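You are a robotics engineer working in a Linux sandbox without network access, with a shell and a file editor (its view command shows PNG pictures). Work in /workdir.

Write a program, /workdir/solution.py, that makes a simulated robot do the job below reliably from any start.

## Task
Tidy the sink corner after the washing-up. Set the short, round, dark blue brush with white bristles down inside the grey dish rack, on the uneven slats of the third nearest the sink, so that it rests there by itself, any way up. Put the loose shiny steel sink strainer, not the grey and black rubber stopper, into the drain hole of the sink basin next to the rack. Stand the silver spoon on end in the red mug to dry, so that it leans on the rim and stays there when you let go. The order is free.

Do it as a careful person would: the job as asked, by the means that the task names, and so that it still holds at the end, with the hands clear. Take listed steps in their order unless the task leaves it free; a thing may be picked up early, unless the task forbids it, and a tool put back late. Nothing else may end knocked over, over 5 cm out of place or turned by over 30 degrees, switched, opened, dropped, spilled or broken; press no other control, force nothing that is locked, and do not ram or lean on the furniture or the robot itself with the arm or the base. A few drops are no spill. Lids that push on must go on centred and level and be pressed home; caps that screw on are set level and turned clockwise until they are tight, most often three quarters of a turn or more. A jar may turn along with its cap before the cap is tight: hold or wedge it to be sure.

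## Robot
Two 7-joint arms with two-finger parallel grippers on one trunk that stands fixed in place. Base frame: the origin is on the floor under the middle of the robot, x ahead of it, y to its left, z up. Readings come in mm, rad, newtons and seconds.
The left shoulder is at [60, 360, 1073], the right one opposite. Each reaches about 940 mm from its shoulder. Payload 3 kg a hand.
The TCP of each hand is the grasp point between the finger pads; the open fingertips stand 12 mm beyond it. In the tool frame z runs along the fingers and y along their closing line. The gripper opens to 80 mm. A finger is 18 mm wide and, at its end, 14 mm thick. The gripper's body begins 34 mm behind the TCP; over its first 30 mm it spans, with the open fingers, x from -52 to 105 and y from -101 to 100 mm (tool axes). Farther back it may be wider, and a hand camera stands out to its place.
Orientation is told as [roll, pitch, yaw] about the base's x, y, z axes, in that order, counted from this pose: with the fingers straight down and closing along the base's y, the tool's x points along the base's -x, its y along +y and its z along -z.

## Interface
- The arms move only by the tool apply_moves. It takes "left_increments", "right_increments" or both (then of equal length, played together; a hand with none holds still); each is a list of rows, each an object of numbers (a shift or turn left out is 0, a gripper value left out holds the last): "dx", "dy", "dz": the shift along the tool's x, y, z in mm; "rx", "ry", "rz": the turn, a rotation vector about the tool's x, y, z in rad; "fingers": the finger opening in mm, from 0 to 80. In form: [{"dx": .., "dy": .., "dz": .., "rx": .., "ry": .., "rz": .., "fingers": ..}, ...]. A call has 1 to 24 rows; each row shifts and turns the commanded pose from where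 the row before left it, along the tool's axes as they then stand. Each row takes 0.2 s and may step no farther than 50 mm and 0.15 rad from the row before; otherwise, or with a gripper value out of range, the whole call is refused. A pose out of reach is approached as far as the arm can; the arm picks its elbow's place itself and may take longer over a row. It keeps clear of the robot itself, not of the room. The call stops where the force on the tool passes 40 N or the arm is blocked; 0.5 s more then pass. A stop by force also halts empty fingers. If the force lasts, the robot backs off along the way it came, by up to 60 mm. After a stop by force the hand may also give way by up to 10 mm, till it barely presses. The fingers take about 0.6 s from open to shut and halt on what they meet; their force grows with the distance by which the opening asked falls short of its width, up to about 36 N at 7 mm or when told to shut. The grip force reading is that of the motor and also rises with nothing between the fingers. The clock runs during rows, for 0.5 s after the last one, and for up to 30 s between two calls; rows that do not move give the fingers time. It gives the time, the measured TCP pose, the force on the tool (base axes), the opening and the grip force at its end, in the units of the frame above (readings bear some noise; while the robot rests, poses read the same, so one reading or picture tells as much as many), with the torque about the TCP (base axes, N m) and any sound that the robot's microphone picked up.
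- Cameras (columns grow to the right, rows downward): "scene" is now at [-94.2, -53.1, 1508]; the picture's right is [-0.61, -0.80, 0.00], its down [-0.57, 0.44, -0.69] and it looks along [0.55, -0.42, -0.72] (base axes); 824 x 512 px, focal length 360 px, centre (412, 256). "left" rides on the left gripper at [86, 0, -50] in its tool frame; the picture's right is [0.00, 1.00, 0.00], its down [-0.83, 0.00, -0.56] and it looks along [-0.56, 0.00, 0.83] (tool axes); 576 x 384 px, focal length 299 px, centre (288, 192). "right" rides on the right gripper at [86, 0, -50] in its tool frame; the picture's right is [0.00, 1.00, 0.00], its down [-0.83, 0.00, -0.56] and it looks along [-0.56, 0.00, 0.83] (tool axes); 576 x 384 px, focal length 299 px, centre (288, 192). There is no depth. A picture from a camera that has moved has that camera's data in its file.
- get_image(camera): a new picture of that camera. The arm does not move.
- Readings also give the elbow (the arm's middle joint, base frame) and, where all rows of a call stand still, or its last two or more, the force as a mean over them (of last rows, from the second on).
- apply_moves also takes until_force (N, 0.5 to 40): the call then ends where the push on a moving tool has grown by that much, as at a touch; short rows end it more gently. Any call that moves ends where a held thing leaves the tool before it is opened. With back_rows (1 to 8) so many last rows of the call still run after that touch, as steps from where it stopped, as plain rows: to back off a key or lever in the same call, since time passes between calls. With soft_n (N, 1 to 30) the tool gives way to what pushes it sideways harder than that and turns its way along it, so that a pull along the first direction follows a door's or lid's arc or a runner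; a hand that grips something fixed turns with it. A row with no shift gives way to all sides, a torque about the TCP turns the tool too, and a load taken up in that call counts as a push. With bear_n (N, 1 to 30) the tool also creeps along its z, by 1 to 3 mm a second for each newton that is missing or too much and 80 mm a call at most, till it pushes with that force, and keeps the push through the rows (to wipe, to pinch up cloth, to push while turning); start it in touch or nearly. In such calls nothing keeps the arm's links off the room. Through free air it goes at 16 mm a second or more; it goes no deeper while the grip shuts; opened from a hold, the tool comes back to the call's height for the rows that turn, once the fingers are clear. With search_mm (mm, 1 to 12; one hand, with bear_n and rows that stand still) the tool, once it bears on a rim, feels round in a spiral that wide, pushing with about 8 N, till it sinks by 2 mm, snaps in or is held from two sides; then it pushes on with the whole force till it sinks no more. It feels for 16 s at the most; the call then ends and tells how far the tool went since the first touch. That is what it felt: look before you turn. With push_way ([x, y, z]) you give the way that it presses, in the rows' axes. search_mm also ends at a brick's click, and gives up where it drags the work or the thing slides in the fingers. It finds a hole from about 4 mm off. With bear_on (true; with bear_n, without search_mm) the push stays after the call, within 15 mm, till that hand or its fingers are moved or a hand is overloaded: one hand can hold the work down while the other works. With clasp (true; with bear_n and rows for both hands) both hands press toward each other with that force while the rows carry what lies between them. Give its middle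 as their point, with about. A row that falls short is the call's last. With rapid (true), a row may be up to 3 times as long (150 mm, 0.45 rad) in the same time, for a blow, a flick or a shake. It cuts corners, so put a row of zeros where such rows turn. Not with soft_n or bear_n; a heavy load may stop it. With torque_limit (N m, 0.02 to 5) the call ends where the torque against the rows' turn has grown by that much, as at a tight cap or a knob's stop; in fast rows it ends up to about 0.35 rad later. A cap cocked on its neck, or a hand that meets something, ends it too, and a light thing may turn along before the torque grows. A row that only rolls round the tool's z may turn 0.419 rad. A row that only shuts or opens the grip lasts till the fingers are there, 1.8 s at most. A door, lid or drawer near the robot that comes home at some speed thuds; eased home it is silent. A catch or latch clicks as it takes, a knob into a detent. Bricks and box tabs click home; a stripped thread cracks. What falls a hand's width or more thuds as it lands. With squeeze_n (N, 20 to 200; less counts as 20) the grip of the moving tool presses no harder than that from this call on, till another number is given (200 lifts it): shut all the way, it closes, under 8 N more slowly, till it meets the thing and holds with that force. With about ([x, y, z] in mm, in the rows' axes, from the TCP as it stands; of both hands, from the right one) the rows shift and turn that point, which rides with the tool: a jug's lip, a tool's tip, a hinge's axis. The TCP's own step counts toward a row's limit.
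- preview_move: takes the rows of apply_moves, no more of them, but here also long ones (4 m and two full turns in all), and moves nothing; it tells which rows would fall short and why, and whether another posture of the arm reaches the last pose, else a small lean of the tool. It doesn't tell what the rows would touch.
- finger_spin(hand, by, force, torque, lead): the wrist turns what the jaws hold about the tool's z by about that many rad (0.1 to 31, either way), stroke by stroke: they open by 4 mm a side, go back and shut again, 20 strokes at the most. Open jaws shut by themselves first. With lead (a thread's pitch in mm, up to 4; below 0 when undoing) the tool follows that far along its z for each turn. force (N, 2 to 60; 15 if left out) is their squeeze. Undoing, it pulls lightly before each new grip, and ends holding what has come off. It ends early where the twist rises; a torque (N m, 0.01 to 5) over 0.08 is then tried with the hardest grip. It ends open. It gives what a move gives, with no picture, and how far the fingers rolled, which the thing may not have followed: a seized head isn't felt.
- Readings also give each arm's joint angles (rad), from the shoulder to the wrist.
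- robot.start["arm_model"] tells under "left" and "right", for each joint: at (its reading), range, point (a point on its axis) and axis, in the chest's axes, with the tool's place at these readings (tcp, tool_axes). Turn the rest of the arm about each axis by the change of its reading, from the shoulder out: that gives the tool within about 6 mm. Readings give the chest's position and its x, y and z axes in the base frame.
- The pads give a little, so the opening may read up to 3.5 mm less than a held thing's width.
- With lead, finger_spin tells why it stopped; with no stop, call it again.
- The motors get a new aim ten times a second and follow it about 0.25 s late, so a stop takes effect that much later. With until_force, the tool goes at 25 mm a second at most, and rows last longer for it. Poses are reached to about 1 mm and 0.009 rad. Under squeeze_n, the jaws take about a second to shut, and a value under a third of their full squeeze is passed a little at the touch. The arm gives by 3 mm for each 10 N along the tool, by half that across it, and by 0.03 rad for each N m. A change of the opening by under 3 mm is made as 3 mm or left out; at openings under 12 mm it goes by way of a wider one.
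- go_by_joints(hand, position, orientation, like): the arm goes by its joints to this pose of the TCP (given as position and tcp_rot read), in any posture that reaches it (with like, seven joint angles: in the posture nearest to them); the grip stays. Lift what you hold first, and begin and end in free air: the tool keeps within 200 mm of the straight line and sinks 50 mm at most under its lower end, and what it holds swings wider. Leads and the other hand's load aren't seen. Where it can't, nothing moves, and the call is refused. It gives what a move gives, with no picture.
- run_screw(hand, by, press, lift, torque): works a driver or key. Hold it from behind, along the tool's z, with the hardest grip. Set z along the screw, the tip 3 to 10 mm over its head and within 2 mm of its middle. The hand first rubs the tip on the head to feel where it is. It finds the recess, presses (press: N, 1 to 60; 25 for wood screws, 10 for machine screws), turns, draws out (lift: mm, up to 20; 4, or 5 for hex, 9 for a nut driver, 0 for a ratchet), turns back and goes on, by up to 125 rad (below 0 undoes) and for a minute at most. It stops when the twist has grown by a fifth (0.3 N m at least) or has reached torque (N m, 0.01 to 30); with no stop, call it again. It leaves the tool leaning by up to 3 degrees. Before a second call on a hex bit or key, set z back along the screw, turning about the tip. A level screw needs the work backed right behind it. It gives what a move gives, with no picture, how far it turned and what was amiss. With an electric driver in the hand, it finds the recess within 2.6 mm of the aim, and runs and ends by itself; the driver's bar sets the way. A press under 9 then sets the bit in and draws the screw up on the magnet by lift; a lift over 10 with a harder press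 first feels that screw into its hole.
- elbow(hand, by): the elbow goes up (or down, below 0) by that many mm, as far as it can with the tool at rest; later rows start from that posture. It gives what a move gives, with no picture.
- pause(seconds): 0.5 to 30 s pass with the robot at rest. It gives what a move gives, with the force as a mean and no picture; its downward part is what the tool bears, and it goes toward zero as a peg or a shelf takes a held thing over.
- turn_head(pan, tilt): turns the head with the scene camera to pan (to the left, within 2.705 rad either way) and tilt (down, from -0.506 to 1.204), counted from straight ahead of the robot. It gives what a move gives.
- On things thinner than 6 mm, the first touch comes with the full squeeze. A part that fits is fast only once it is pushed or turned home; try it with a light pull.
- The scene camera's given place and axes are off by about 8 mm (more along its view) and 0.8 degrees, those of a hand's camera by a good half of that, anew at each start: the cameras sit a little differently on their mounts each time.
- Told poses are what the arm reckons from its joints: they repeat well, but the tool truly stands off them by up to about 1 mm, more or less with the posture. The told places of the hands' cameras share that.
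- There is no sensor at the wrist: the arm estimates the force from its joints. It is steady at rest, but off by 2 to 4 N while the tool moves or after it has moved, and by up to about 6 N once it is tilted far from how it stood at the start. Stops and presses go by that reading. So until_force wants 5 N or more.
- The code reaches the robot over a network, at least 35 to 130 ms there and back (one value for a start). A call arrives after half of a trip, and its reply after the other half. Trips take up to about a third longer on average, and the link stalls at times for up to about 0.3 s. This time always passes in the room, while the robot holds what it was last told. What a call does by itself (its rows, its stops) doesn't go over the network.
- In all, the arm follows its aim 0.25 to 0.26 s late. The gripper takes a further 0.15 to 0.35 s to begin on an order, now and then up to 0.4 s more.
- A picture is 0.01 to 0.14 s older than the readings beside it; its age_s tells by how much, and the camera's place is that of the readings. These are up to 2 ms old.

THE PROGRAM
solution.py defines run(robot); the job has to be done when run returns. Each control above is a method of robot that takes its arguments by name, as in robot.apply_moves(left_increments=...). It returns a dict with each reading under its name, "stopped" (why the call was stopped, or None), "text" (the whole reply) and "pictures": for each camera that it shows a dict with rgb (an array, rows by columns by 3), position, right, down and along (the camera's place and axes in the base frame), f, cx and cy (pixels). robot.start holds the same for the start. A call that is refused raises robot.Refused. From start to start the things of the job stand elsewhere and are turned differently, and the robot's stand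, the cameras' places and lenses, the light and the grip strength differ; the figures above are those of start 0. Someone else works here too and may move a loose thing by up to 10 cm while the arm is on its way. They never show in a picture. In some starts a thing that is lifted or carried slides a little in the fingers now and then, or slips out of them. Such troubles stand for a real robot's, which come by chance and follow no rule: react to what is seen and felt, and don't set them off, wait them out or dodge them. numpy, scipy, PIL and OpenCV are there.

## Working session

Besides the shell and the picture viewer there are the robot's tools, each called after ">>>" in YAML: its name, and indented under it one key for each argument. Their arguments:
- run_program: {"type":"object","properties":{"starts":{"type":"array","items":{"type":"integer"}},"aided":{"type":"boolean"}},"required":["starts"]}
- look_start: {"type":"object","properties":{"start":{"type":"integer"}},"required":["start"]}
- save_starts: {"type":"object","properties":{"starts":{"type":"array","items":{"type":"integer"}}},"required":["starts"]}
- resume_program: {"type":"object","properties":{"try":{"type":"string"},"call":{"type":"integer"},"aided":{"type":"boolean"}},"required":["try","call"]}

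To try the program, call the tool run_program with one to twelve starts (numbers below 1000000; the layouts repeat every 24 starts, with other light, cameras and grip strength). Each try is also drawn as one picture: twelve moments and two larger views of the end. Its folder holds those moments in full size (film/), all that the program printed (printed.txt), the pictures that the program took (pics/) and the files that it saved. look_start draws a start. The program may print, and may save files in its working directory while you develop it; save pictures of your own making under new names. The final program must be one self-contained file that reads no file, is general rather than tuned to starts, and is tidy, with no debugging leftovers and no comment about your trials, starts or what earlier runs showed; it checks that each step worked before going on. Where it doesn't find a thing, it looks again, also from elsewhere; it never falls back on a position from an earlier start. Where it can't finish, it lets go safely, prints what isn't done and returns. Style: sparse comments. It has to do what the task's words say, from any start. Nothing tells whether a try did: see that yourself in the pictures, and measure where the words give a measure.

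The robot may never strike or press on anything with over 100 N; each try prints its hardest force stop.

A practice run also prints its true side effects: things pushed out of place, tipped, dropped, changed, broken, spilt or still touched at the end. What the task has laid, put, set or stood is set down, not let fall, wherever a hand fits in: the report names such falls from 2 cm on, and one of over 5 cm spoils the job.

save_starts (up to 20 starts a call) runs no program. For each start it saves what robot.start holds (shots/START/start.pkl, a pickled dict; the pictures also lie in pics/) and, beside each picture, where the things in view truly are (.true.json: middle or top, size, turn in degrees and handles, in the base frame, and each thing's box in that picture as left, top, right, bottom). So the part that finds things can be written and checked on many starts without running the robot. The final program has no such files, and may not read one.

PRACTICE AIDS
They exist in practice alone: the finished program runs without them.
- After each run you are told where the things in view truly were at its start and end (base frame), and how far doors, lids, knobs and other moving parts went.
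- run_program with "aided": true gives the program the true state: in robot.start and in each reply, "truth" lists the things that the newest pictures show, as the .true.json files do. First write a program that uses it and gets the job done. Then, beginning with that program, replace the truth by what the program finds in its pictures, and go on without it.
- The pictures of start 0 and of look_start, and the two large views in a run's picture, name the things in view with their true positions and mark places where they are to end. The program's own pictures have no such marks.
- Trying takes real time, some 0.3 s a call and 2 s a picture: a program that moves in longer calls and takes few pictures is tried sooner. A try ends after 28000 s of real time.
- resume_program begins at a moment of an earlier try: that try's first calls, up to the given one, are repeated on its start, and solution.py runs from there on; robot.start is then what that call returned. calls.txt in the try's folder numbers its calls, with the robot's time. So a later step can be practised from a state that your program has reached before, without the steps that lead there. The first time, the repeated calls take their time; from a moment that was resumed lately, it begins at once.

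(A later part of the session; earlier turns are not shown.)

```bash
cd /workdir && cat src/a_motion.py
```

```text
"""Tidy the sink corner: brush into the rack, strainer into the drain, spoon into the mug."""
import contextlib
import functools
import itertools
from collections import namedtuple
from dataclasses import dataclass

import cv2
import numpy as np
from scipy.ndimage import minimum_filter
from scipy.optimize import least_squares, minimize
from scipy.spatial.transform import Rotation

UP = np.array([0.0, 0.0, 1.0])
TOOL_DOWN = np.diag([-1.0, 1.0, -1.0])
CAMERA_AT = np.array([86.0, 0.0, -50.0])
CAMERA_ALONG = np.array([-0.56, 0.0, 0.83])

# Heights of the kitchen's surfaces in mm.
COUNTER_Z = 910.0
DECK_Z = 914.0
MAT_Z = 929.0
SLATS_Z = 941.0
RAIL_Z = 1000.0
BASIN_Z = 757.0
DRAIN_Z = 745.0
MUG_FLOOR_Z = 917.0

LIFT = 12.0  # a thing is raised this far before the hand draws back

rng = np.random.default_rng(1)


class Trouble(Exception):
    """A step did not go as planned."""


class NotFound(Trouble):
    """A thing was seen nowhere."""


class OutOfSight(Trouble):
    """No hand can bring its camera to look at a place."""


MISHAPS = (Trouble, ValueError, cv2.error)


# ---------------------------------------------------------------- geometry

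def unit(v):
    v = np.asarray(v, float)
    return v / np.maximum(np.linalg.norm(v, axis=-1, keepdims=True), 1e-9)


def dot(a, b):
    return np.sum(a * b, axis=-1)


def flat(v):
    return np.asarray(v, float) * [1, 1, 0]


def angle(a, b):
    return np.degrees(np.arccos(np.clip(dot(unit(a), unit(b)), -1, 1)))


def heading(yaw, tilt=90.0):
    """Unit vector that leans from the vertical by tilt toward yaw (degrees)."""
    yaw, tilt = np.broadcast_arrays(np.radians(yaw), np.radians(tilt))
    return np.stack([np.sin(tilt) * np.cos(yaw), np.sin(tilt) * np.sin(yaw), np.cos(tilt)], -1)


def turn(axis, degrees):
    vector = unit(axis) * np.radians(degrees)[..., None]
    return Rotation.from_rotvec(vector.reshape(-1, 3)).as_matrix().reshape(*vector.shape, 3)


def apply(matrix, v):
    return np.einsum("...ij,...j->...i", matrix, v)


def across(v, axis):
    """Unit vector along the part of v that is square to axis."""
    return unit(v - dot(v, axis)[..., None] * axis)


def square(z, y):
    """Axes with that y, and with z as nearly as it allows."""
    z = across(z, y)
    return np.stack([np.cross(y, z), y, z], -1)


def aim(a, b):
    """Smallest rotation that takes direction a to direction b."""
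    return turn(np.cross(a, b) + [1e-9, 0, 0], angle(a, b))


def box_gap(points, low, high, rounding=0.0):
    low, high = np.array(low, np.float32), np.array(high, np.float32)
    d = [np.abs(c - (a + b) / 2) - ((b - a) / 2 - rounding) for c, a, b in zip(points, low, high)]
    outside = np.sqrt(sum(np.maximum(c, 0) ** 2 for c in d))
    return outside + np.minimum(np.maximum(np.maximum(d[0], d[1]), d[2]), 0) - rounding


def rod_gap(points, a, b, radius):
    a = np.array(a, np.float32)
    d = np.array(b, np.float32) - a
    rel = [c - o for c, o in zip(points, a)]
    t = np.clip(sum(c * k for c, k in zip(rel, d)) / max(float(d @ d), 1e-6), 0, 1)
    return np.sqrt(sum((c - t * k) ** 2 for c, k in zip(rel, d))) - radius


def drum_gap(points, middle, axis, radius, half_length):
    rel = [c - np.float32(o) for c, o in zip(points, middle)]
    along = np.abs(sum(c * np.float32(k) for c, k in zip(rel, axis)))
    side = np.sqrt(np.maximum(sum(c * c for c in rel) - along ** 2, 0)) - radius
    end = along - half_length
    return np.hypot(np.maximum(side, 0), np.maximum(end, 0)) + np.minimum(np.maximum(side, end), 0)


class Room:
    """Obstacles; the fixed ones are measured from the middle of the drain."""

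    def __init__(self, drain):
        self.drain = flat(drain)
        self.rack = self.drain + [105, 461, 0]
        self.things = {}

    def tap(self):
        foot, out = self.drain + [243, -189, 0], heading(135)
        arc = [foot + out * 112 * (1 - np.cos(t)) + UP * (1224 + 112 * np.sin(t))
               for t in np.linspace(0, 2.95, 7)]
        line = [foot + UP * 925, foot + UP * 1060] + arc + [foot + out * 246 + UP * (1108 - LIFT)]
        return list(zip(line, line[1:], [25] + [15] * 7 + [19]))

    def gap(self, points, ignore=()):
        """Distance from each point to the nearest obstacle."""
        world = np.moveaxis(points, -1, 0).astype(np.float32)
        p = [c - np.float32(o) for c, o in zip(world, self.drain)]
        hollow = -box_gap(p, (-194, -174, BASIN_Z), (182, 188, 2000), 50)
        above = p[2] - np.where(p[1] < 255, DECK_Z, COUNTER_Z).astype(np.float32)
        gaps = [np.where(hollow > 0, np.hypot(hollow, np.maximum(above, 0)), np.maximum(hollow, above)),
                343 - p[0],
                box_gap(p, (145, -520, 905), (310, 115, 922)),
                box_gap(p, (175, -520, 905), (305, 102, MAT_Z)),
                box_gap(p, (120, -700, 900), (345, -220, 1020)),
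                box_gap(p, (-300, -2000, 900), (345, -650, 1160))]
        r = [c - np.float32(o) for c, o in zip(world, self.rack)]
        inside = box_gap(r, (-150, -160, SLATS_Z), (146, 165, 2000))
        gaps += [np.maximum(box_gap(r, (-168, -195, 900), (170, 225, 1008)), -inside),
                 box_gap(r, (-58, -5, 900), (70, 170, 985)),
                 box_gap(r, (-135, -224, 998), (150, -190, 1016)),
                 box_gap(r, (160, -200, 900), (240, -40, 1048))]
        gaps += [rod_gap(world, *rod) for rod in self.tap()]
        gaps += [drum_gap(world, *drum) for name, drums in self.things.items() if name not in ignore
                 for drum in drums]
        return functools.reduce(np.minimum, gaps)

    def support(self, points):
        """Height of the surface that a thing rests on at each point."""
        x, y = np.moveaxis(points - self.drain, -1, 0)[:2]
        u, v = np.moveaxis(points - self.rack, -1, 0)[:2]
        return np.select([(x > 145) & (x < 310) & (y > -520) & (y < 115),
                          (x > -200) & (x < 190) & (np.abs(y) < 190),
                          (np.abs(u) < 160) & (np.abs(v) < 180),
                          (x > -242) & (x < 290) & (y < 250)],
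                         [MAT_Z, BASIN_Z, SLATS_Z, DECK_Z], COUNTER_Z)

    def skyline(self, points):
        """Height of the surface at each point, or of the rack's rail where that runs."""
        rack = box_gap(np.moveaxis(points - self.rack, -1, 0), (-168, -195, -2000), (170, 225, 2000))
        return np.where((rack < 0) & (rack > -14), RAIL_Z, self.support(points))

    def over_top(self, points):
        """How far inside the counter's edges each point is."""
        p = points - self.drain
        return np.minimum(np.minimum(p[..., 0] + 294, 875 - p[..., 1]), p[..., 1] + 240)

    def off_towel(self, points):
        return box_gap(np.moveaxis(points - self.drain, -1, 0), (-204, 680, 0), (48, 864, 2000))


# ---------------------------------------------------------------- arms

HAND_BALLS = np.array(
    [(0, y, -52, 19) for y in np.linspace(-82, 82, 9)]
    + [(0, y, -88, 22) for y in np.linspace(-76, 76, 6)]
    + [(x, y, -43, 10) for x in (-8, 8) for y in (-90, 90)]
    + [(88, 0, -66, 21), (55, 0, -84, 13), (-39, 0, -57, 20), (-39, 0, -72, 20),
       (0, -72, -124, 24), (0, 72, -124, 24), (0, 0, -126, 48), (0, 0, -165, 52),
       (0, 0, -207, 54), (0, 0, -252, 56)], float)
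FINGER_BALLS = np.array([(-4, 7, 4, 7), (4, 7, 4, 7), (0, 8, -7, 9), (0, 17, -24, 10)], float)
FOREARM_BALLS = [(330, 0, 62), (280, 0, 62), (235, 0, 62), (195, 15, 60), (160, 35, 56),
                 (120, 58, 50), (80, 70, 52), (40, 78, 54), (0, 80, 56), (0, 0, 58)]


class Arm:
    """Kinematics of one arm and a cover of balls round it, for many postures at once."""

    def __init__(self, start, side):
        model = start["arm_model"][side]
        chest, axes = np.array(start["chest position"]), np.array(start["chest axes"])
        self.side = side
        self.zero = np.array(model["at"])
        self.low, self.high = np.array(model["range"]).T
        self.low[[0, 2]], self.high[[0, 2]] = -2.1, 2.1
        self.points = np.array(model["point"]) @ axes + chest
        self.axes = unit(np.array(model["axis"]) @ axes)
        self.tcp = np.array(model["tcp"]) @ axes + chest
        self.rot = Rotation.from_matrix((np.array(model["tool_axes"]) @ axes).T).as_matrix()
        self.skew = np.cross(np.eye(3), self.axes[:, None])
        self.shoulder, _, upper, elbow, wrist = self.points[:5]
        back = self.axes[4] * np.sign(self.axes[4] @ (elbow - wrist))
        inward = self.axes[5] * (1 if side == "right" else -1)
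        balls = [(2, self.shoulder + (upper - self.shoulder) * k, 66) for k in (0.55, 0.8)]
        balls += [(3, elbow + self.axes[3] * k, 66) for k in (-45, 45)]
        balls += [(4, wrist + back * a + inward * b, r) for a, b, r in FOREARM_BALLS]
        balls += [(5, (wrist + self.tcp - 215 * self.rot[:, 2]) / 2, 58)]
        self.links, self.centres, self.radii = map(np.array, zip(*balls))
        self.load = np.zeros((0, 4))

    def frames(self, q):
        d = (q - self.zero)[:, :, None, None]
        turns = np.eye(3) + np.sin(d) * self.skew + (1 - np.cos(d)) * (self.skew @ self.skew)
        shifts = self.points - apply(turns, self.points)
        for i in range(1, 7):
            shifts[:, i] = shifts[:, i - 1] + apply(turns[:, i - 1], shifts[:, i])
            turns[:, i] = turns[:, i - 1] @ turns[:, i]
        return turns, shifts, apply(turns[:, 6], self.tcp) + shifts[:, 6], turns[:, 6] @ self.rot

    def tool(self, q):
        return [v[0] for v in self.frames(q[None])[2:]]

    def jacobian(self, q):
        """Also gives the tool's position and axes."""
        turns, shifts, at, rot = self.frames(q)
        axes = apply(turns, self.axes)
        levers = at[:, None] - apply(turns, self.points) - shifts
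        return np.concatenate([np.cross(axes, levers) / 1000, axes], 2), at, rot

    def solve(self, p, rot, q, steps):
        """Least-motion inverse kinematics, as the robot's own follows a row."""
        for step in range(steps + 1):
            jac, at, now = self.jacobian(q)
            error = np.hstack([(p - at) / 1000, Rotation.from_matrix(rot @ now.swapaxes(1, 2)).as_rotvec()])
            if step == steps:
                return q, np.abs(error * [1, 1, 1, 0.2, 0.2, 0.2]).max(1) < 6e-4
            dq = (jac @ np.linalg.solve(jac.swapaxes(1, 2) @ jac + 1e-4 * np.eye(6), error[..., None]))[..., 0]
            dq *= np.minimum(1, 0.5 / np.maximum(np.abs(dq).max(1, keepdims=True), 1e-9))
            q = np.clip(q + dq, self.low, self.high)

    def awkwardness(self, q):
        """Cost of coming near a singular posture, where the tool strays from a straight line."""
        ease = np.linalg.svd(self.jacobian(q)[0] * [1, 1, 1, 0.3, 0.3, 0.3], compute_uv=False)[:, -1]
        return (np.maximum(0.07 - ease / np.clip(q[:, 3] / 1.5, 0.4, 1), 0) / 0.015) ** 2

    def balls(self, q, width, loaded=True):
        """Centres and radii: the links, then the hand, the fingers and the load."""
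        turns, shifts, at, rot = self.frames(q)
        finger = FINGER_BALLS + [0, width / 2, 0, 0]
        own = np.vstack([HAND_BALLS, finger, finger * [1, -1, 1, 1], self.load[:None if loaded else 0]])
        links = apply(turns[:, self.links], self.centres) + shifts[:, self.links]
        hand = at[:, None] + own[:, :3] @ rot.swapaxes(1, 2)
        return np.concatenate([links, hand], 1), np.r_[self.radii, own[:, 3]]

    def strain(self, q):
        """Cost of coming near the joints' stops or the stretched arm."""
        room = np.minimum(q - self.low, self.high - q)
        return (np.maximum(0.22 - room, 0) ** 2).sum(1) * 500 + np.maximum(0.85 - q[:, 3], 0) ** 2 * 150

    def postures(self, p):
        """Random postures that point toward p."""
        n = len(p)
        q = rng.uniform([-0.5, -0.9, -1.5, 1.0, -1.2, 0.3, -3.2], [0.5, 1.1, 1.5, 2.7, 1.2, 2.0, 1.7], (n, 7))
        way = p - self.shoulder
        q[:, 0] += np.arctan2(way[:, 1], way[:, 0]) * np.sign(self.axes[0, 2]) - 0.7 * q[:, 2]
        return np.clip(q, self.low, self.high)


Plan = namedtuple("Plan", "arm x poses q cost gap")
Route = namedtuple("Route", "path gaps cost")
JOINT_SWEEP = np.array([1, 1, 1, 1, 0.6, 0.6, 0.4])
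N_LINKS = len(FOREARM_BALLS) + 5
FINGERS = slice(N_LINKS + len(HAND_BALLS), N_LINKS + len(HAND_BALLS) + 2 * len(FINGER_BALLS))


class Body:
    """Plans and makes the robot's moves."""

    def __init__(self, robot):
        self.robot = robot
        self.state = dict(robot.start)
        self.arms = {side: Arm(robot.start, side) for side in ("right", "left")}
        self.room = None

    def call(self, control, **arguments):
        try:
            reply = getattr(self.robot, control)(**arguments)
        except self.robot.Refused as refusal:
            raise Trouble(f"{control} was refused: {refusal}") from None
        self.state.update(reply)
        return reply

    def joints(self, arm):
        return np.array(self.state[f"{arm.side}_joint angles"])

    def width(self, arm):
        return self.state[f"{arm.side}_gripper_width"]

    def pose(self, arm):
        rot = Rotation.from_euler("xyz", self.state[f"{arm.side}_tcp_rot"]).as_matrix() @ TOOL_DOWN
        return np.array(self.state[f"{arm.side}_position"]), rot

    def other(self, arm):
        return self.arms["left" if arm.side == "right" else "right"]

    def gaps(self, arm, q, width, ignore=(), loaded=True):
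        """Free room round each of the arm's balls, and their centres."""
        centres, radii = arm.balls(q, width, loaded)
        gaps = self.room.gap(centres, ignore) - radii
        points = np.moveaxis(centres, -1, 0).astype(np.float32)
        own = rod_gap(points[:, :, 8:], arm.shoulder - 400 * UP, arm.shoulder + 30 * UP, 105)
        gaps[:, 8:] = np.minimum(gaps[:, 8:], own - radii[8:])
        gaps = np.minimum(gaps, rod_gap(points, (-130, 0, 700), (-130, 0, 1520), 110) - radii)
        other = self.other(arm)
        theirs, sizes = other.balls(self.joints(other)[None], 80)
        near = [0, 2, 3, 5, 8, 10, 12, 13, N_LINKS + 1, N_LINKS + 7, FINGERS.start - 3, FINGERS.start - 1]
        theirs = np.vstack([theirs[0, near], other.shoulder, other.shoulder - 150 * UP])
        for centre, size in zip(theirs, np.r_[np.maximum(sizes[near], 60), 90, 90]):
            gaps = np.minimum(gaps, rod_gap(points, centre, centre, size + 30) - radii)
        return gaps, centres

    def choose(self, *problem, **options):
        """The best plan of up to three searches, or None."""
        plans = []
        while len(plans) < 3 and not any(plan and plan.cost < 25 for plan in plans):
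            plans.append(self.evolve(*problem, **options))
        return min(filter(None, plans), key=lambda plan: plan.cost, default=None)

    def evolve(self, arm, bounds, build, width, ignore=(), margin=12.0, touch=0.0, effort=5, stay=0.6,
               sights=()):
        """Search build's parameters and the arm's posture for the best chain of poses.

        build(x) gives positions, rotations and a cost; the chain runs from the pose that
        matters out into free air. touch is how much nearer than the hand the fingers may come;
        sights are lines of sight that the arm should stay out of.
        """
        low, high = np.array(bounds, float).T
        here = self.joints(arm)
        x = rng.uniform(low, high, (700, len(low)))
        q, best = None, None
        for step in range(effort):
            p, rot, cost = build(x)
            if q is None:
                q = arm.postures(p[:, 0])
                q[::3] = here
            q, ok = arm.solve(p[:, 0], rot[:, 0], q, 8 if step else 18)
            keep = np.flatnonzero(ok & np.isfinite(cost))
            if not len(keep):
                return best
            x, q, p, rot, cost = x[keep], q[keep], p[keep], rot[keep], cost[keep]
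            outer, least, links = q, np.inf, np.inf
            for k in range(p.shape[1]):
                if k:
                    before = outer
                    outer, ok = arm.solve(p[:, k], rot[:, k], outer, 3)
                    cost = cost + 500 * ~ok + 60 * np.maximum(np.abs(outer - before).max(1) - 0.35, 0)
                last = k == p.shape[1] - 1
                gaps, centres = self.gaps(arm, outer, width, () if last else ignore, loaded=last)
                if not last:
                    gaps[:, FINGERS] += touch
                gap = gaps.min(1)
                least, links = np.minimum(least, gap), np.minimum(links, gaps[:, :N_LINKS].min(1))
                cost = cost + arm.strain(outer) / p.shape[1] + arm.awkwardness(outer)
            cost = cost + 20 * np.maximum(1 - least / margin, 0) ** 2 + 0.3 * np.maximum(25 - gap, 0)
            cost = cost + (np.maximum(30 - links, 0) / 6) ** 2
            for sight in sights:
                cost = cost + 0.1 * np.maximum(-rod_gap(np.moveaxis(centres, -1, 0), *sight, 110).min(1), 0)
            cost = cost + stay * np.linalg.norm((outer - here) * [1, 1, 1, 1, 1, 1, 0.5], axis=1)
            order = np.argsort(cost)[:24]
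            i = order[0]
            if least[i] > 0 and cost[i] < 300 and (best is None or cost[i] < best.cost):
                best = Plan(arm, x[i], list(zip(p[i], rot[i])), outer[i], cost[i], least[i])
            parents = order[(rng.random(220) ** 2 * len(order)).astype(int)]
            spread = 0.72 ** step * rng.random((220, 1))
            x = np.clip(x[parents] + rng.normal(size=(220, len(low))) * (high - low) * 0.2 * spread, low, high)
            q = np.clip(q[parents] + rng.normal(size=(220, 7)) * 0.5 * spread, arm.low, arm.high)
        return best

    def hazard(self, arm, q):
        """How badly each posture crowds the room or lifts a load high or near the edge; also its least gap."""
        gaps, centres = self.gaps(arm, q, self.width(arm))
        cost = (np.maximum(38 - gaps, 0) ** 2).sum(1) / 100 + np.maximum(15 - gaps, 0).sum(1) * 3 + arm.strain(q)
        if len(arm.load):
            load = centres[:, FINGERS.stop:]
            cost += np.maximum((load[..., 2] - arm.load[:, 3]).min(1) - COUNTER_Z - 30, 0) / 12
            cost += np.maximum(110 - self.room.over_top(load.mean(1)), 0) ** 2 / 200
        return cost, gaps.min(1)

    def vet(self, arm, path):
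        """Check a path in steps too short for anything to fit between them."""
        along = np.r_[0, np.cumsum(np.linalg.norm(np.diff(path, axis=0) * JOINT_SWEEP, axis=1) + 1e-9)]
        stops = np.linspace(0, along[-1], int(along[-1] / 0.025) + 2)
        path = np.stack([np.interp(stops, along, joint) for joint in path.T], 1)
        hazard, gaps = self.hazard(arm, path)
        return Route(path, gaps, along[-1] * (hazard.mean() + along[-1]))

    def route(self, arm, goal):
        """A smooth, short and safe path through the joints' space."""
        t, orders = np.linspace(0, 1, 41)[:, None], np.arange(1, 7)
        straight = self.joints(arm) * (1 - t) + goal * t
        waves = np.sin(np.pi * t * orders) / orders
        nudges = np.vstack([np.zeros(7), 0.004 * np.eye(7)])

        def rate(bends):
            path = straight + waves @ bends.reshape(-1, 7)
            probes = (path[1:] + path[:-1])[:, None] / 2 + nudges
            hazard = self.hazard(arm, probes.reshape(-1, 7))[0].reshape(-1, 8)
            steps = np.diff(path, axis=0) * JOINT_SWEEP
            length, here = np.linalg.norm(steps, axis=1, keepdims=True) + 1e-6, hazard[:, :1]
            slope = (waves[1:] + waves[:-1]).T @ ((hazard[:, 1:] - here) / 0.008 * length)
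            slope += np.diff(waves, axis=0).T @ (steps * JOINT_SWEEP * (here / length + 80))
            return (here * length + 40 * length ** 2).sum(), slope.ravel()

        best = self.vet(arm, straight)
        wanted = min(20, best.gaps[0] - 4, best.gaps[-1] - 4)
        if best.gaps.min() > wanted + 15 and not len(arm.load):
            return best
        for trial, wide in enumerate(np.linspace(0, 1.2, 12)):
            pool = rng.normal(size=(40, 6, 7)) * wide * rng.random((40, 1, 1)) / orders[:, None] ** 2
            rough = self.hazard(arm, (straight + waves @ pool)[:, ::2].reshape(-1, 7))[0].reshape(40, -1).sum(1)
            found = minimize(rate, pool[rough.argmin()].ravel(), jac=True, method="L-BFGS-B", options={"maxfun": 45})
            bent = self.vet(arm, np.clip(straight + waves @ found.x.reshape(-1, 7), arm.low, arm.high))
            best = min(best, bent, key=lambda route: route.cost + 20 * max(wanted - route.gaps.min(), 0))
            if best.gaps.min() > wanted and (trial > 2 or not len(arm.load)):
                break
        if best.gaps.min() < min(8, wanted):
            raise Trouble(f"no clear way for the {arm.side} arm")
        return best

    def hop(self, arm, q):
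        p, rot = arm.tool(q)
        rpy = Rotation.from_matrix(rot @ TOOL_DOWN).as_euler("xyz")
        return self.call("go_by_joints", hand=arm.side, position=p.tolist(), orientation=rpy.tolist(),
                         like=q.tolist())["stopped"]

    def stages(self, arm, goal):
        """The fewest postures of a route with safe hops between them; hops are short where room is scarce."""
        path, gaps, _ = self.route(arm, goal)
        last = 0
        for k in range(2, len(path)):
            room = np.minimum(gaps[last:k + 1], 110)
            chord = self.hazard(arm, np.linspace(path[last], path[k], len(room)))[1]
            long = np.linalg.norm((path[k] - path[last]) * JOINT_SWEEP) ** 2 > max(room.min(), 8) / 150
            if long or (chord < np.minimum(0.85 * room - 1, 45)).any():
                last = k - 1
                yield path[last]
        yield goal

    def travel(self, arm, goal):
        """Go to a posture through free air; draw back from anything in the way."""
        for q in list(self.stages(arm, goal)):
            before = self.joints(arm)
            stopped = self.hop(arm, q)
            if stopped:
                if not len(arm.load) or self.width(arm) > 1:
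                    self.hop(arm, before)
                raise Trouble(stopped)

    def move(self, arm, poses, steps, **options):
        """Straight moves through the poses, by so many mm a row; with until_force, a touch ends them."""
        p, rot = self.pose(arm)
        rows = []
        for (goal, goal_rot), step in zip(poses, np.broadcast_to(steps, len(poses))):
            spin = Rotation.from_matrix(rot.T @ goal_rot).as_rotvec()
            n = int(max(np.linalg.norm(goal - p) / step, np.linalg.norm(spin) / min(step / 250, 0.14))) + 1
            for _ in range(n):
                rows.append(dict(zip(("dx", "dy", "dz", "rx", "ry", "rz"),
                                     (np.r_[rot.T @ (goal - p), spin] / n).tolist())))
                rot = rot @ Rotation.from_rotvec(spin / n).as_matrix()
            p = goal
        for part in np.array_split(rows, len(rows) // 24 + 1) if rows else ():
            reply = self.call("apply_moves", **{f"{arm.side}_increments": list(part)}, **options)
            if reply["stopped"]:
                if "until_force" in options:
                    return
                raise Trouble(reply["stopped"])

    def touch(self, plan, beyond):
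        """Gently in along a plan's chain and that far beyond its end, up to a touch; gives the way left to the end."""
        p, rot = plan.poses[0]
        self.move(plan.arm, [plan.poses[1], (p + beyond, rot)], (4, 2), until_force=6)
        return self.pose(plan.arm)[0] - p

    def lift(self, arm, by):
        p, rot = self.pose(arm)
        self.move(arm, [(p + by * UP, rot)], 10)

    def grip(self, arm, width, **options):
        """Move the fingers, once more if a stop has halted them; gives the opening."""
        rows = [{"fingers": float(np.clip(width, 0, 80))}, {}, {}]
        for _ in range(2):
            if not self.call("apply_moves", **{f"{arm.side}_increments": rows}, **options)["stopped"]:
                break
        return self.width(arm)

    @contextlib.contextmanager
    def close_in(self, plan, way_out=None):
        """Go to the free end of a plan's chain; whatever happens, come back out along that many of its poses."""
        self.travel(plan.arm, plan.q)
        try:
            yield
        finally:
            inmost = plan.poses[0][0]
            for _ in range(3):
                out = np.linalg.norm(self.pose(plan.arm)[0] - inmost) + 3
                rest = [pose for pose in plan.poses[:way_out] if np.linalg.norm(pose[0] - inmost) > out]
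                with contextlib.suppress(Trouble):
                    self.move(plan.arm, rest, 15)
```

```bash
cd /workdir && cat src/b_vision.py
```

```text
# ---------------------------------------------------------------- pictures

Pose = namedtuple("Pose", "at rot")
Fit = namedtuple("Fit", "at rot score")


def blur(image, sigma):
    return cv2.GaussianBlur(image, (0, 0), sigma)


def sample(image, uv):
    uv = (uv - 0.5).astype(np.float32)
    return cv2.remap(image, uv, None, cv2.INTER_LINEAR, borderValue=0)


class Picture:
    """A picture with its camera, and the edges and tints that models are matched to."""

    def __init__(self, data, mount=np.zeros(6), fingers=()):
        self.data, self.fingers = data, fingers
        self.told = Rotation.from_matrix(np.array([data["right"], data["down"], data["along"]]).T).as_matrix()
        self.centre = np.array([data["cx"], data["cy"]], np.float32)
        self.f = float(data["f"])
        self.fields = {}
        self.mount(mount)

    def mount(self, offset):
        """Correct the camera's place by a shift (mm) and a turn (mrad) in its own axes."""
        self.eye = self.data["position"] + self.told @ offset[:3]
        self.axes = self.told @ Rotation.from_rotvec(offset[3:6] / 1000).as_matrix()

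    def project(self, points):
        local = (points - self.eye) @ self.axes
        return self.centre + self.f * local[..., :2] / np.maximum(local[..., 2:], 1)

    def shows(self, points, border=8):
        return (np.abs(self.project(points) - self.centre) < self.centre - border).all(-1)

    def on_level(self, uv, z):
        rays = np.c_[(uv - self.centre) / self.f, np.ones(len(uv))] @ self.axes.T
        return self.eye + rays * (z - self.eye[2]) / rays[:, 2:]

    def hull(self, points):
        """1 within the convex outline of the points."""
        mask = np.zeros(np.shape(self.data["rgb"])[:2], np.float32)
        return cv2.fillConvexPoly(mask, cv2.convexHull(np.int32(self.project(points))), 1)[..., None]

    def free(self):
        """1 where the robot's own fingers are not in the way."""
        mask = np.ones((*np.shape(self.data["rgb"])[:2], 1), np.float32)
        for corners in self.fingers:
            mask *= 1 - self.hull(corners)
        return mask

    def past(self, vessel, opening):
        """The picture with a vessel blanked out, save for what shows through its opening."""
        rest = Picture(self.data)
        rest.eye, rest.axes = self.eye, self.axes
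        rest.free = self.free * np.maximum(1 - self.hull(vessel), self.hull(opening))
        return rest

    def logs(self):
        rgb = np.asarray(self.data["rgb"], np.float32)
        return np.log(blur(rgb, 0.7) + 0.12 * rgb.mean())

    def edges(self):
        """Each pixel's edge as the cosine and sine of twice its direction, times its clearness."""
        gx, gy = (cv2.Scharr(self.logs, -1, *order) / 32 for order in ((1, 0), (0, 1)))
        double = np.dstack([(gx * gx - gy * gy).mean(2), (2 * gx * gy).mean(2)])
        power = np.linalg.norm(double, axis=2)
        size = np.sqrt(power)
        clear = size / (cv2.dilate(size, np.ones((3, 3))) + max(1.5 * np.median(size), 0.012))
        return double * (clear ** 2 / (power + 1e-9))[..., None] * self.free

    def tints(self):
        """How blue, how red, how light and how unlike its surroundings each pixel is."""
        r, g, b = np.moveaxis(self.logs, 2, 0)
        light = self.logs.mean(2)
        blue = b - np.maximum(r, g)
        red = r - np.maximum(g, b)
        usual = cv2.medianBlur(np.uint8(self.logs * 42), 71) / np.float32(42)
        odd = cv2.dilate(np.abs(self.logs - usual).max(2), np.ones((3, 3)))
        return np.dstack([np.clip((blue - np.median(blue) - 0.2) / 0.2, 0, 1),
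                          np.clip((red - 0.45) / 0.35, 0, 1),
                          np.tanh((light - cv2.blur(light, (81, 81))) / 0.5),
                          np.clip((odd - 0.08) / 0.2, 0, 1)]) * self.free

    def field(self, reach):
        """Edges and tints, spread so that they are felt from about reach pixels away."""
        level = int(np.clip(np.round(2 * np.log2(reach / 0.6)), 0, 9))
        if level not in self.fields:
            sigma = 0.6 * 2 ** (level / 2)
            edges = blur(self.edges, sigma) - 0.9 * blur(self.edges, 2 * sigma + 3)
            edges *= np.float32(np.hypot(1.2, sigma) * 1.7)
            size = np.linalg.norm(edges, axis=2, keepdims=True) + 1e-6
            self.fields[level] = edges * np.tanh(size) / size, blur(self.tints, sigma / 2)
        return self.fields[level]


def finger_corners(p, rot, width):
    """Corners of the convex pieces that cover the two fingers."""
    tip, bend, root = (10, 0.5, 16.5, 12.5), (11, 0.5, 21, -13), (15, 12, 42, -42)
    pieces = [np.array([(sx * x, width / 2 + y - 1, z) for x, *ys, z in piece for sx in (1, -1) for y in ys])
              for piece in ((tip, bend), (bend, root))]
    return [p + (piece * [1, side, 1]) @ rot.T for piece in pieces for side in (1, -1)]


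def mount_offset(pictures, middle):
    """A hand camera's offset on its mount, from the speckles of the counter seen from several sides."""
    scale, half, patch, slack = 0.8, 190, 20, 26
    steps = np.arange(-half, half, scale)
    grid = np.dstack([*np.meshgrid(middle[0] + steps, middle[1] + steps, indexing="ij"),
                      np.full((len(steps),) * 2, COUNTER_Z)])
    maps = []
    for picture in pictures:
        grey = sample(picture.logs.mean(2), picture.project(grid))
        maps.append((np.clip(blur(grey, 1) - blur(grey, 5), -0.08, 0.08), picture.shows(grid, 30)))
    pairs = []
    spots = list(itertools.product(range(patch + slack, len(steps) - patch - slack, 22), repeat=2))
    for a, b in itertools.combinations(range(len(pictures)), 2):
        found = []
        for i, j in spots:
            if not (maps[a][1][i, j] and maps[b][1][i, j]):
                continue
            window, piece = (maps[k][0][i - n:i + n + 1, j - n:j + n + 1] for k, n in ((b, patch + slack), (a, patch)))
            match = cv2.matchTemplate(window, piece, cv2.TM_CCOEFF_NORMED)
            u, v = np.unravel_index(match.argmax(), match.shape)
            rivals = match.copy()
            rivals[max(u - 4, 0):u + 5, max(v - 4, 0):v + 5] = 0
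            if match[u, v] > max(0.5, rivals.max() / 0.7) and 0 < min(u, v) and max(u, v) < 2 * slack:
                fine = [(lo - hi) / (2 * (lo - 2 * mid + hi))
                        for lo, mid, hi in (match[u - 1:u + 2, v], match[u, v - 1:v + 2])]
                shift = np.array([u - slack + fine[0], v - slack + fine[1], 0]) * scale
                found.append((pictures[a].project(grid[i, j]), pictures[b].project(grid[i, j] + shift)))
        if len(found) > 3:
            pairs.append((pictures[a], pictures[b], np.array(found)))
    if len(pairs) < 3:
        return None

    play = np.array([[4.5, 4.5, 8, 8, 8, 8]] + [[0.5, 0.5, 0.5, 1.5, 1.5, 1.5]] * len(pictures))

    def misses(x, soft):
        offsets = x.reshape(-1, 6) * play
        for picture, own in zip(pictures, offsets[1:]):
            picture.mount(offsets[0] + own)
        apart = np.concatenate([b.project(a.on_level(uv[:, 0], COUNTER_Z)) - uv[:, 1] for a, b, uv in pairs]).ravel()
        return np.r_[x, np.sign(apart) * np.sqrt(np.log1p((apart / soft) ** 2))]

    rough = least_squares(misses, np.zeros(play.size), args=(3,))
    fine = least_squares(misses, rough.x, args=(0.4,))
    doubt = np.sqrt(np.diag(np.linalg.inv(fine.jac.T @ fine.jac)))[:3] * play[0, :3]
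    return fine.x[:6] * play[0] if doubt.max() < 2 and np.median(np.abs(fine.fun)) < 0.5 else None


# ---------------------------------------------------------------- shapes

BLUE, RED, LIGHT, ODD = np.eye(4)
Look = namedtuple("Look", "points tangents weights spots tints")


def trace(points, step, weight=1.0):
    """Points along a line of corners, with their directions and weights."""
    points = np.array(points, float)
    run = np.r_[0, np.cumsum(np.linalg.norm(np.diff(points, axis=0), axis=1))]
    n = max(round(run[-1] / step), 1)
    at = (np.arange(n) + 0.5) * run[-1] / n
    ahead, middle, behind = (np.stack([np.interp(at + d, run, c) for c in points.T], 1) for d in (1, 0, -1))
    return middle, unit(ahead - behind), np.full(n, weight)


def ring(radius, z):
    return heading(np.linspace(0, 360, 73)) * radius + UP * z


def frame(x0, x1, y0, y1, z, rounding):
    corners = [(x1 - rounding, y1 - rounding), (x0 + rounding, y1 - rounding),
               (x0 + rounding, y0 + rounding), (x1 - rounding, y0 + rounding)]
    line = np.vstack([[x, y, z] + rounding * heading(90 * k + np.linspace(0, 90, 7))
                      for k, (x, y) in enumerate(corners)])
    return np.vstack([line, line[0]])


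class Outline:
    """A shape whose edges are the same from every side."""

    def __init__(self, traces, spots=(), tints=()):
        points, tangents, weights = map(np.concatenate, zip(*traces))
        self.look = Look(points, tangents, weights / weights.sum(),
                         np.reshape(spots, (-1, 3)), np.reshape(tints, (-1, 4)) / max(len(spots), 1))

    def seen(self, eye, at, rot, alike):
        yield np.arange(len(at)), rot, self.look


class Turned:
    """A shape turned about z; its profile lists radius, height, crease and the tint up to the next point."""

    def __init__(self, profile, step, colour):
        self.rh = np.array([p[:2] for p in profile], float)
        self.creases = [p[2] for p in profile]
        self.tints = [p[3] if len(p) > 3 else None for p in profile]
        self.step, self.colour = step, colour
        self.solid = np.zeros((800, 320), np.uint8)
        cv2.fillPoly(self.solid, [np.int32(self.rh * 4 + [0, 400])], 1)

    def visible(self, points, normals, eye):
        path = (points + 0.6 * normals)[:, None] + unit(eye - points)[:, None] * np.geomspace(1, 130, 70)[:, None]
        cells = np.stack([np.hypot(path[..., 0], path[..., 1]), path[..., 2]], -1) * 4 + [0, 400]
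        return ~sample(self.solid, cells).any(1)

    @functools.cache
    def look(self, polar, distance):
        """The creases, outlines and tinted spots that show from an eye in the x-z plane."""
        eye = heading(0, polar) * distance
        runs = np.diff(self.rh, axis=0)
        outward = unit(runs[:, ::-1] * [1, -1])
        edges, spots = [], []
        for k, (r, h) in enumerate(self.rh[1:-1], 1):
            points, tangents, _ = trace(ring(r, h), self.step)
            before, after = (unit(flat(points)) * nr + UP * nh for nr, nh in outward[k - 1:k + 1])
            outline = dot(before, eye - points) * dot(after, eye - points) < 0
            edges.append((points, tangents, np.maximum(self.creases[k], outline), unit(before + after)))
        for k, (nr, nh) in enumerate(outward):
            (r0, h0), (r1, h1) = self.rh[k:k + 2]
            graze = (nr * r0 + nh * (h0 - eye[2])) / (nr * eye[0] + 1e-9)
            for side in (1, -1) if abs(graze) < 1 and nr > 0 else ():
                out = np.array([graze, side * np.sqrt(1 - graze ** 2), 0])
                length = np.linalg.norm(runs[k])
                points, tangents, weights = trace([out * r0 + UP * h0, out * r1 + UP * h1], self.step)
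                edges.append((points, tangents, weights * length / len(points) / self.step,
                              np.tile(out * nr + UP * nh, (len(points), 1))))
            if self.tints[k] is not None:
                for r, h in trace(self.rh[k:k + 2], 2 * self.step)[0]:
                    points = trace(ring(r, h), 2 * self.step)[0]
                    normals = unit(flat(points)) * nr + UP * nh
                    facing = dot(normals, unit(eye - points))
                    shown = (facing > 0.15) & self.visible(points, normals, eye)
                    tints = np.outer(facing[shown], self.tints[k]) * min(np.linalg.norm(runs[k]), 9)
                    spots.append((points[shown], tints))
        points, tangents, weights, normals = map(np.concatenate, zip(*edges))
        weights = weights * np.linalg.norm(np.cross(tangents, unit(eye - points)), axis=1)
        shown = self.visible(points, normals, eye) & (weights > 0)
        places, tints = map(np.concatenate, zip(*spots))
        return Look(points[shown], tangents[shown], weights[shown] / weights[shown].sum(),
                    places, tints * self.colour / (np.abs(tints).sum() + 20))

    def seen(self, eye, at, rot, alike):
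        axis, toward = rot[:, :, 2], eye - at
        near = across(toward + 1e-3, axis)
        facing = np.stack([near, np.cross(axis, near), axis], -1)
        coarse = 3 if alike else 10
        keys = np.round(angle(toward, axis) / coarse) * coarse * 100
        keys += np.round(4 * np.log(np.maximum(np.linalg.norm(toward, axis=1), 70)))
        for key in keys[:1] if alike else np.unique(keys):
            group = np.arange(len(at)) if alike else np.flatnonzero(keys == key)
            yield group, facing[group], self.look(key // 100, np.exp(key % 100 / 4))


def match(shape, pictures, at, rot, reach, thin=1, alike=False):
    """How well each pose of a shape agrees with the pictures, to within reach mm."""
    score, cover = np.zeros((2, len(at)))
    for picture in pictures:
        shown = np.flatnonzero(picture.shows(at, -100))
        if not len(shown):
            continue
        depth = np.median((at[shown] - picture.eye) @ picture.axes[:, 2])
        edges, tints = picture.field(reach * picture.f / max(depth, 50))
        for part in np.array_split(shown, len(shown) // 20000 + 1):
            for group, facing, look in shape.seen(picture.eye, at[part], rot[part], alike):
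                group = part[group]
                turned = (picture.axes.T @ facing).astype(np.float32).swapaxes(0, 1)
                origin = ((at[group] - picture.eye) @ picture.axes).astype(np.float32).T[:, :, None]

                def pixels(points):
                    x, y, z = turned @ points.T.astype(np.float32) + origin
                    z = np.maximum(z, 1)
                    return x / z, y / z, np.stack([x / z, y / z], -1) * picture.f + picture.centre

                x, y, uv = pixels(look.points[::thin])
                tx, ty, tz = turned @ look.tangents[::thin].T.astype(np.float32)
                du, dv = tx - x * tz, ty - y * tz
                edge = sample(edges, uv)
                agree = (edge[..., 0] * (dv * dv - du * du) - edge[..., 1] * 2 * du * dv) / (du * du + dv * dv + 1e-6)
                total = agree @ look.weights[::thin]
                if len(look.spots):
                    tint = sample(tints, pixels(look.spots[::thin])[2])
                    total += np.einsum("nmk,mk->n", tint, look.tints[::thin])
                score[group] += total * thin
                cover[group] += sample(picture.free, uv) @ look.weights[::thin] * thin
    return score / np.maximum(cover, 0.35 if len(pictures) == 1 else 1.4)


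def in_view(shape, pictures, pose):
    """The share of an outline that the pictures show."""
    points = pose.at + shape.look.points @ pose.rot.T
    return np.mean([sample(picture.free, picture.project(points[None])) @ shape.look.weights for picture in pictures])


def displaced(pose, x, pivot):
    """Poses shifted and turned about a pivot, all in a pose's own axes, in mm and degrees."""
    turned = pose.rot @ Rotation.from_rotvec(x[:, 3:], degrees=True).as_matrix()
    return pose.at + x[:, :3] @ pose.rot.T + (pose.rot - turned) @ pivot, turned


def refine(shape, pictures, pose, play, reaches, pivot=(0, 0, 0)):
    """Climb from a pose to the best fit within about that play."""
    mean, root = np.zeros(6), np.eye(6)
    for reach in np.repeat(reaches, 4):
        x = mean + rng.normal(size=(110, 6)) @ root.T
        x[0] = mean
        score = match(shape, pictures, *displaced(pose, x * play, pivot), reach, alike=True) - 0.002 * dot(x, x)
        best = x[np.argsort(-score)[:12]]
        root = np.linalg.cholesky(0.4 * root @ root.T + 0.05 * (best - mean).T @ (best - mean))
        mean = best.mean(0)
    at, rot = displaced(pose, mean[None] * play, pivot)
    return Fit(at[0], rot[0], match(shape, pictures, at, rot, reaches[-1], alike=True)[0])


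def shortlist(shape, pictures, at, rot, count, reach=4):
    """The best of many poses, no two alike."""
    keep = np.argsort(-match(shape, pictures, at, rot, reach * 1.3, thin=5))[:max(len(at) // 25, 1500)]
    at, rot = at[keep], rot[keep]
    score = match(shape, pictures, at, rot, reach)
    found = []
    while len(found) < count and np.isfinite(score.max()):
        i = score.argmax()
        found.append(Pose(at[i], rot[i]))
        apart = np.linalg.norm(at - at[i], axis=1) / reach
        score[apart < 10] *= 0.85
        score[(apart < 3) & (np.abs(rot - rot[i]).max((1, 2)) < 0.5)] = -np.inf
    return found


def search(shape, pictures, at, rot, play, reach=3.5, finest=0.5, count=5):
    """The best fits that many poses lead to, the best one first."""
    reaches = np.geomspace(reach, finest, 4)
    fits = [refine(shape, pictures, pose, play, reaches) for pose in shortlist(shape, pictures, at, rot, count, reach)]
    return sorted(fits, key=lambda fit: -fit.score)


def spread_out(middle, half, step):
    xs, ys = (np.arange(-h, h + 1, step) for h in np.broadcast_to(half, 2))
    return middle + np.array([(x, y, 0) for x in xs for y in ys], float)


def each_with_each(places, rots):
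    return np.repeat(places, len(rots), 0), np.tile(rots, (len(places), 1, 1))
```

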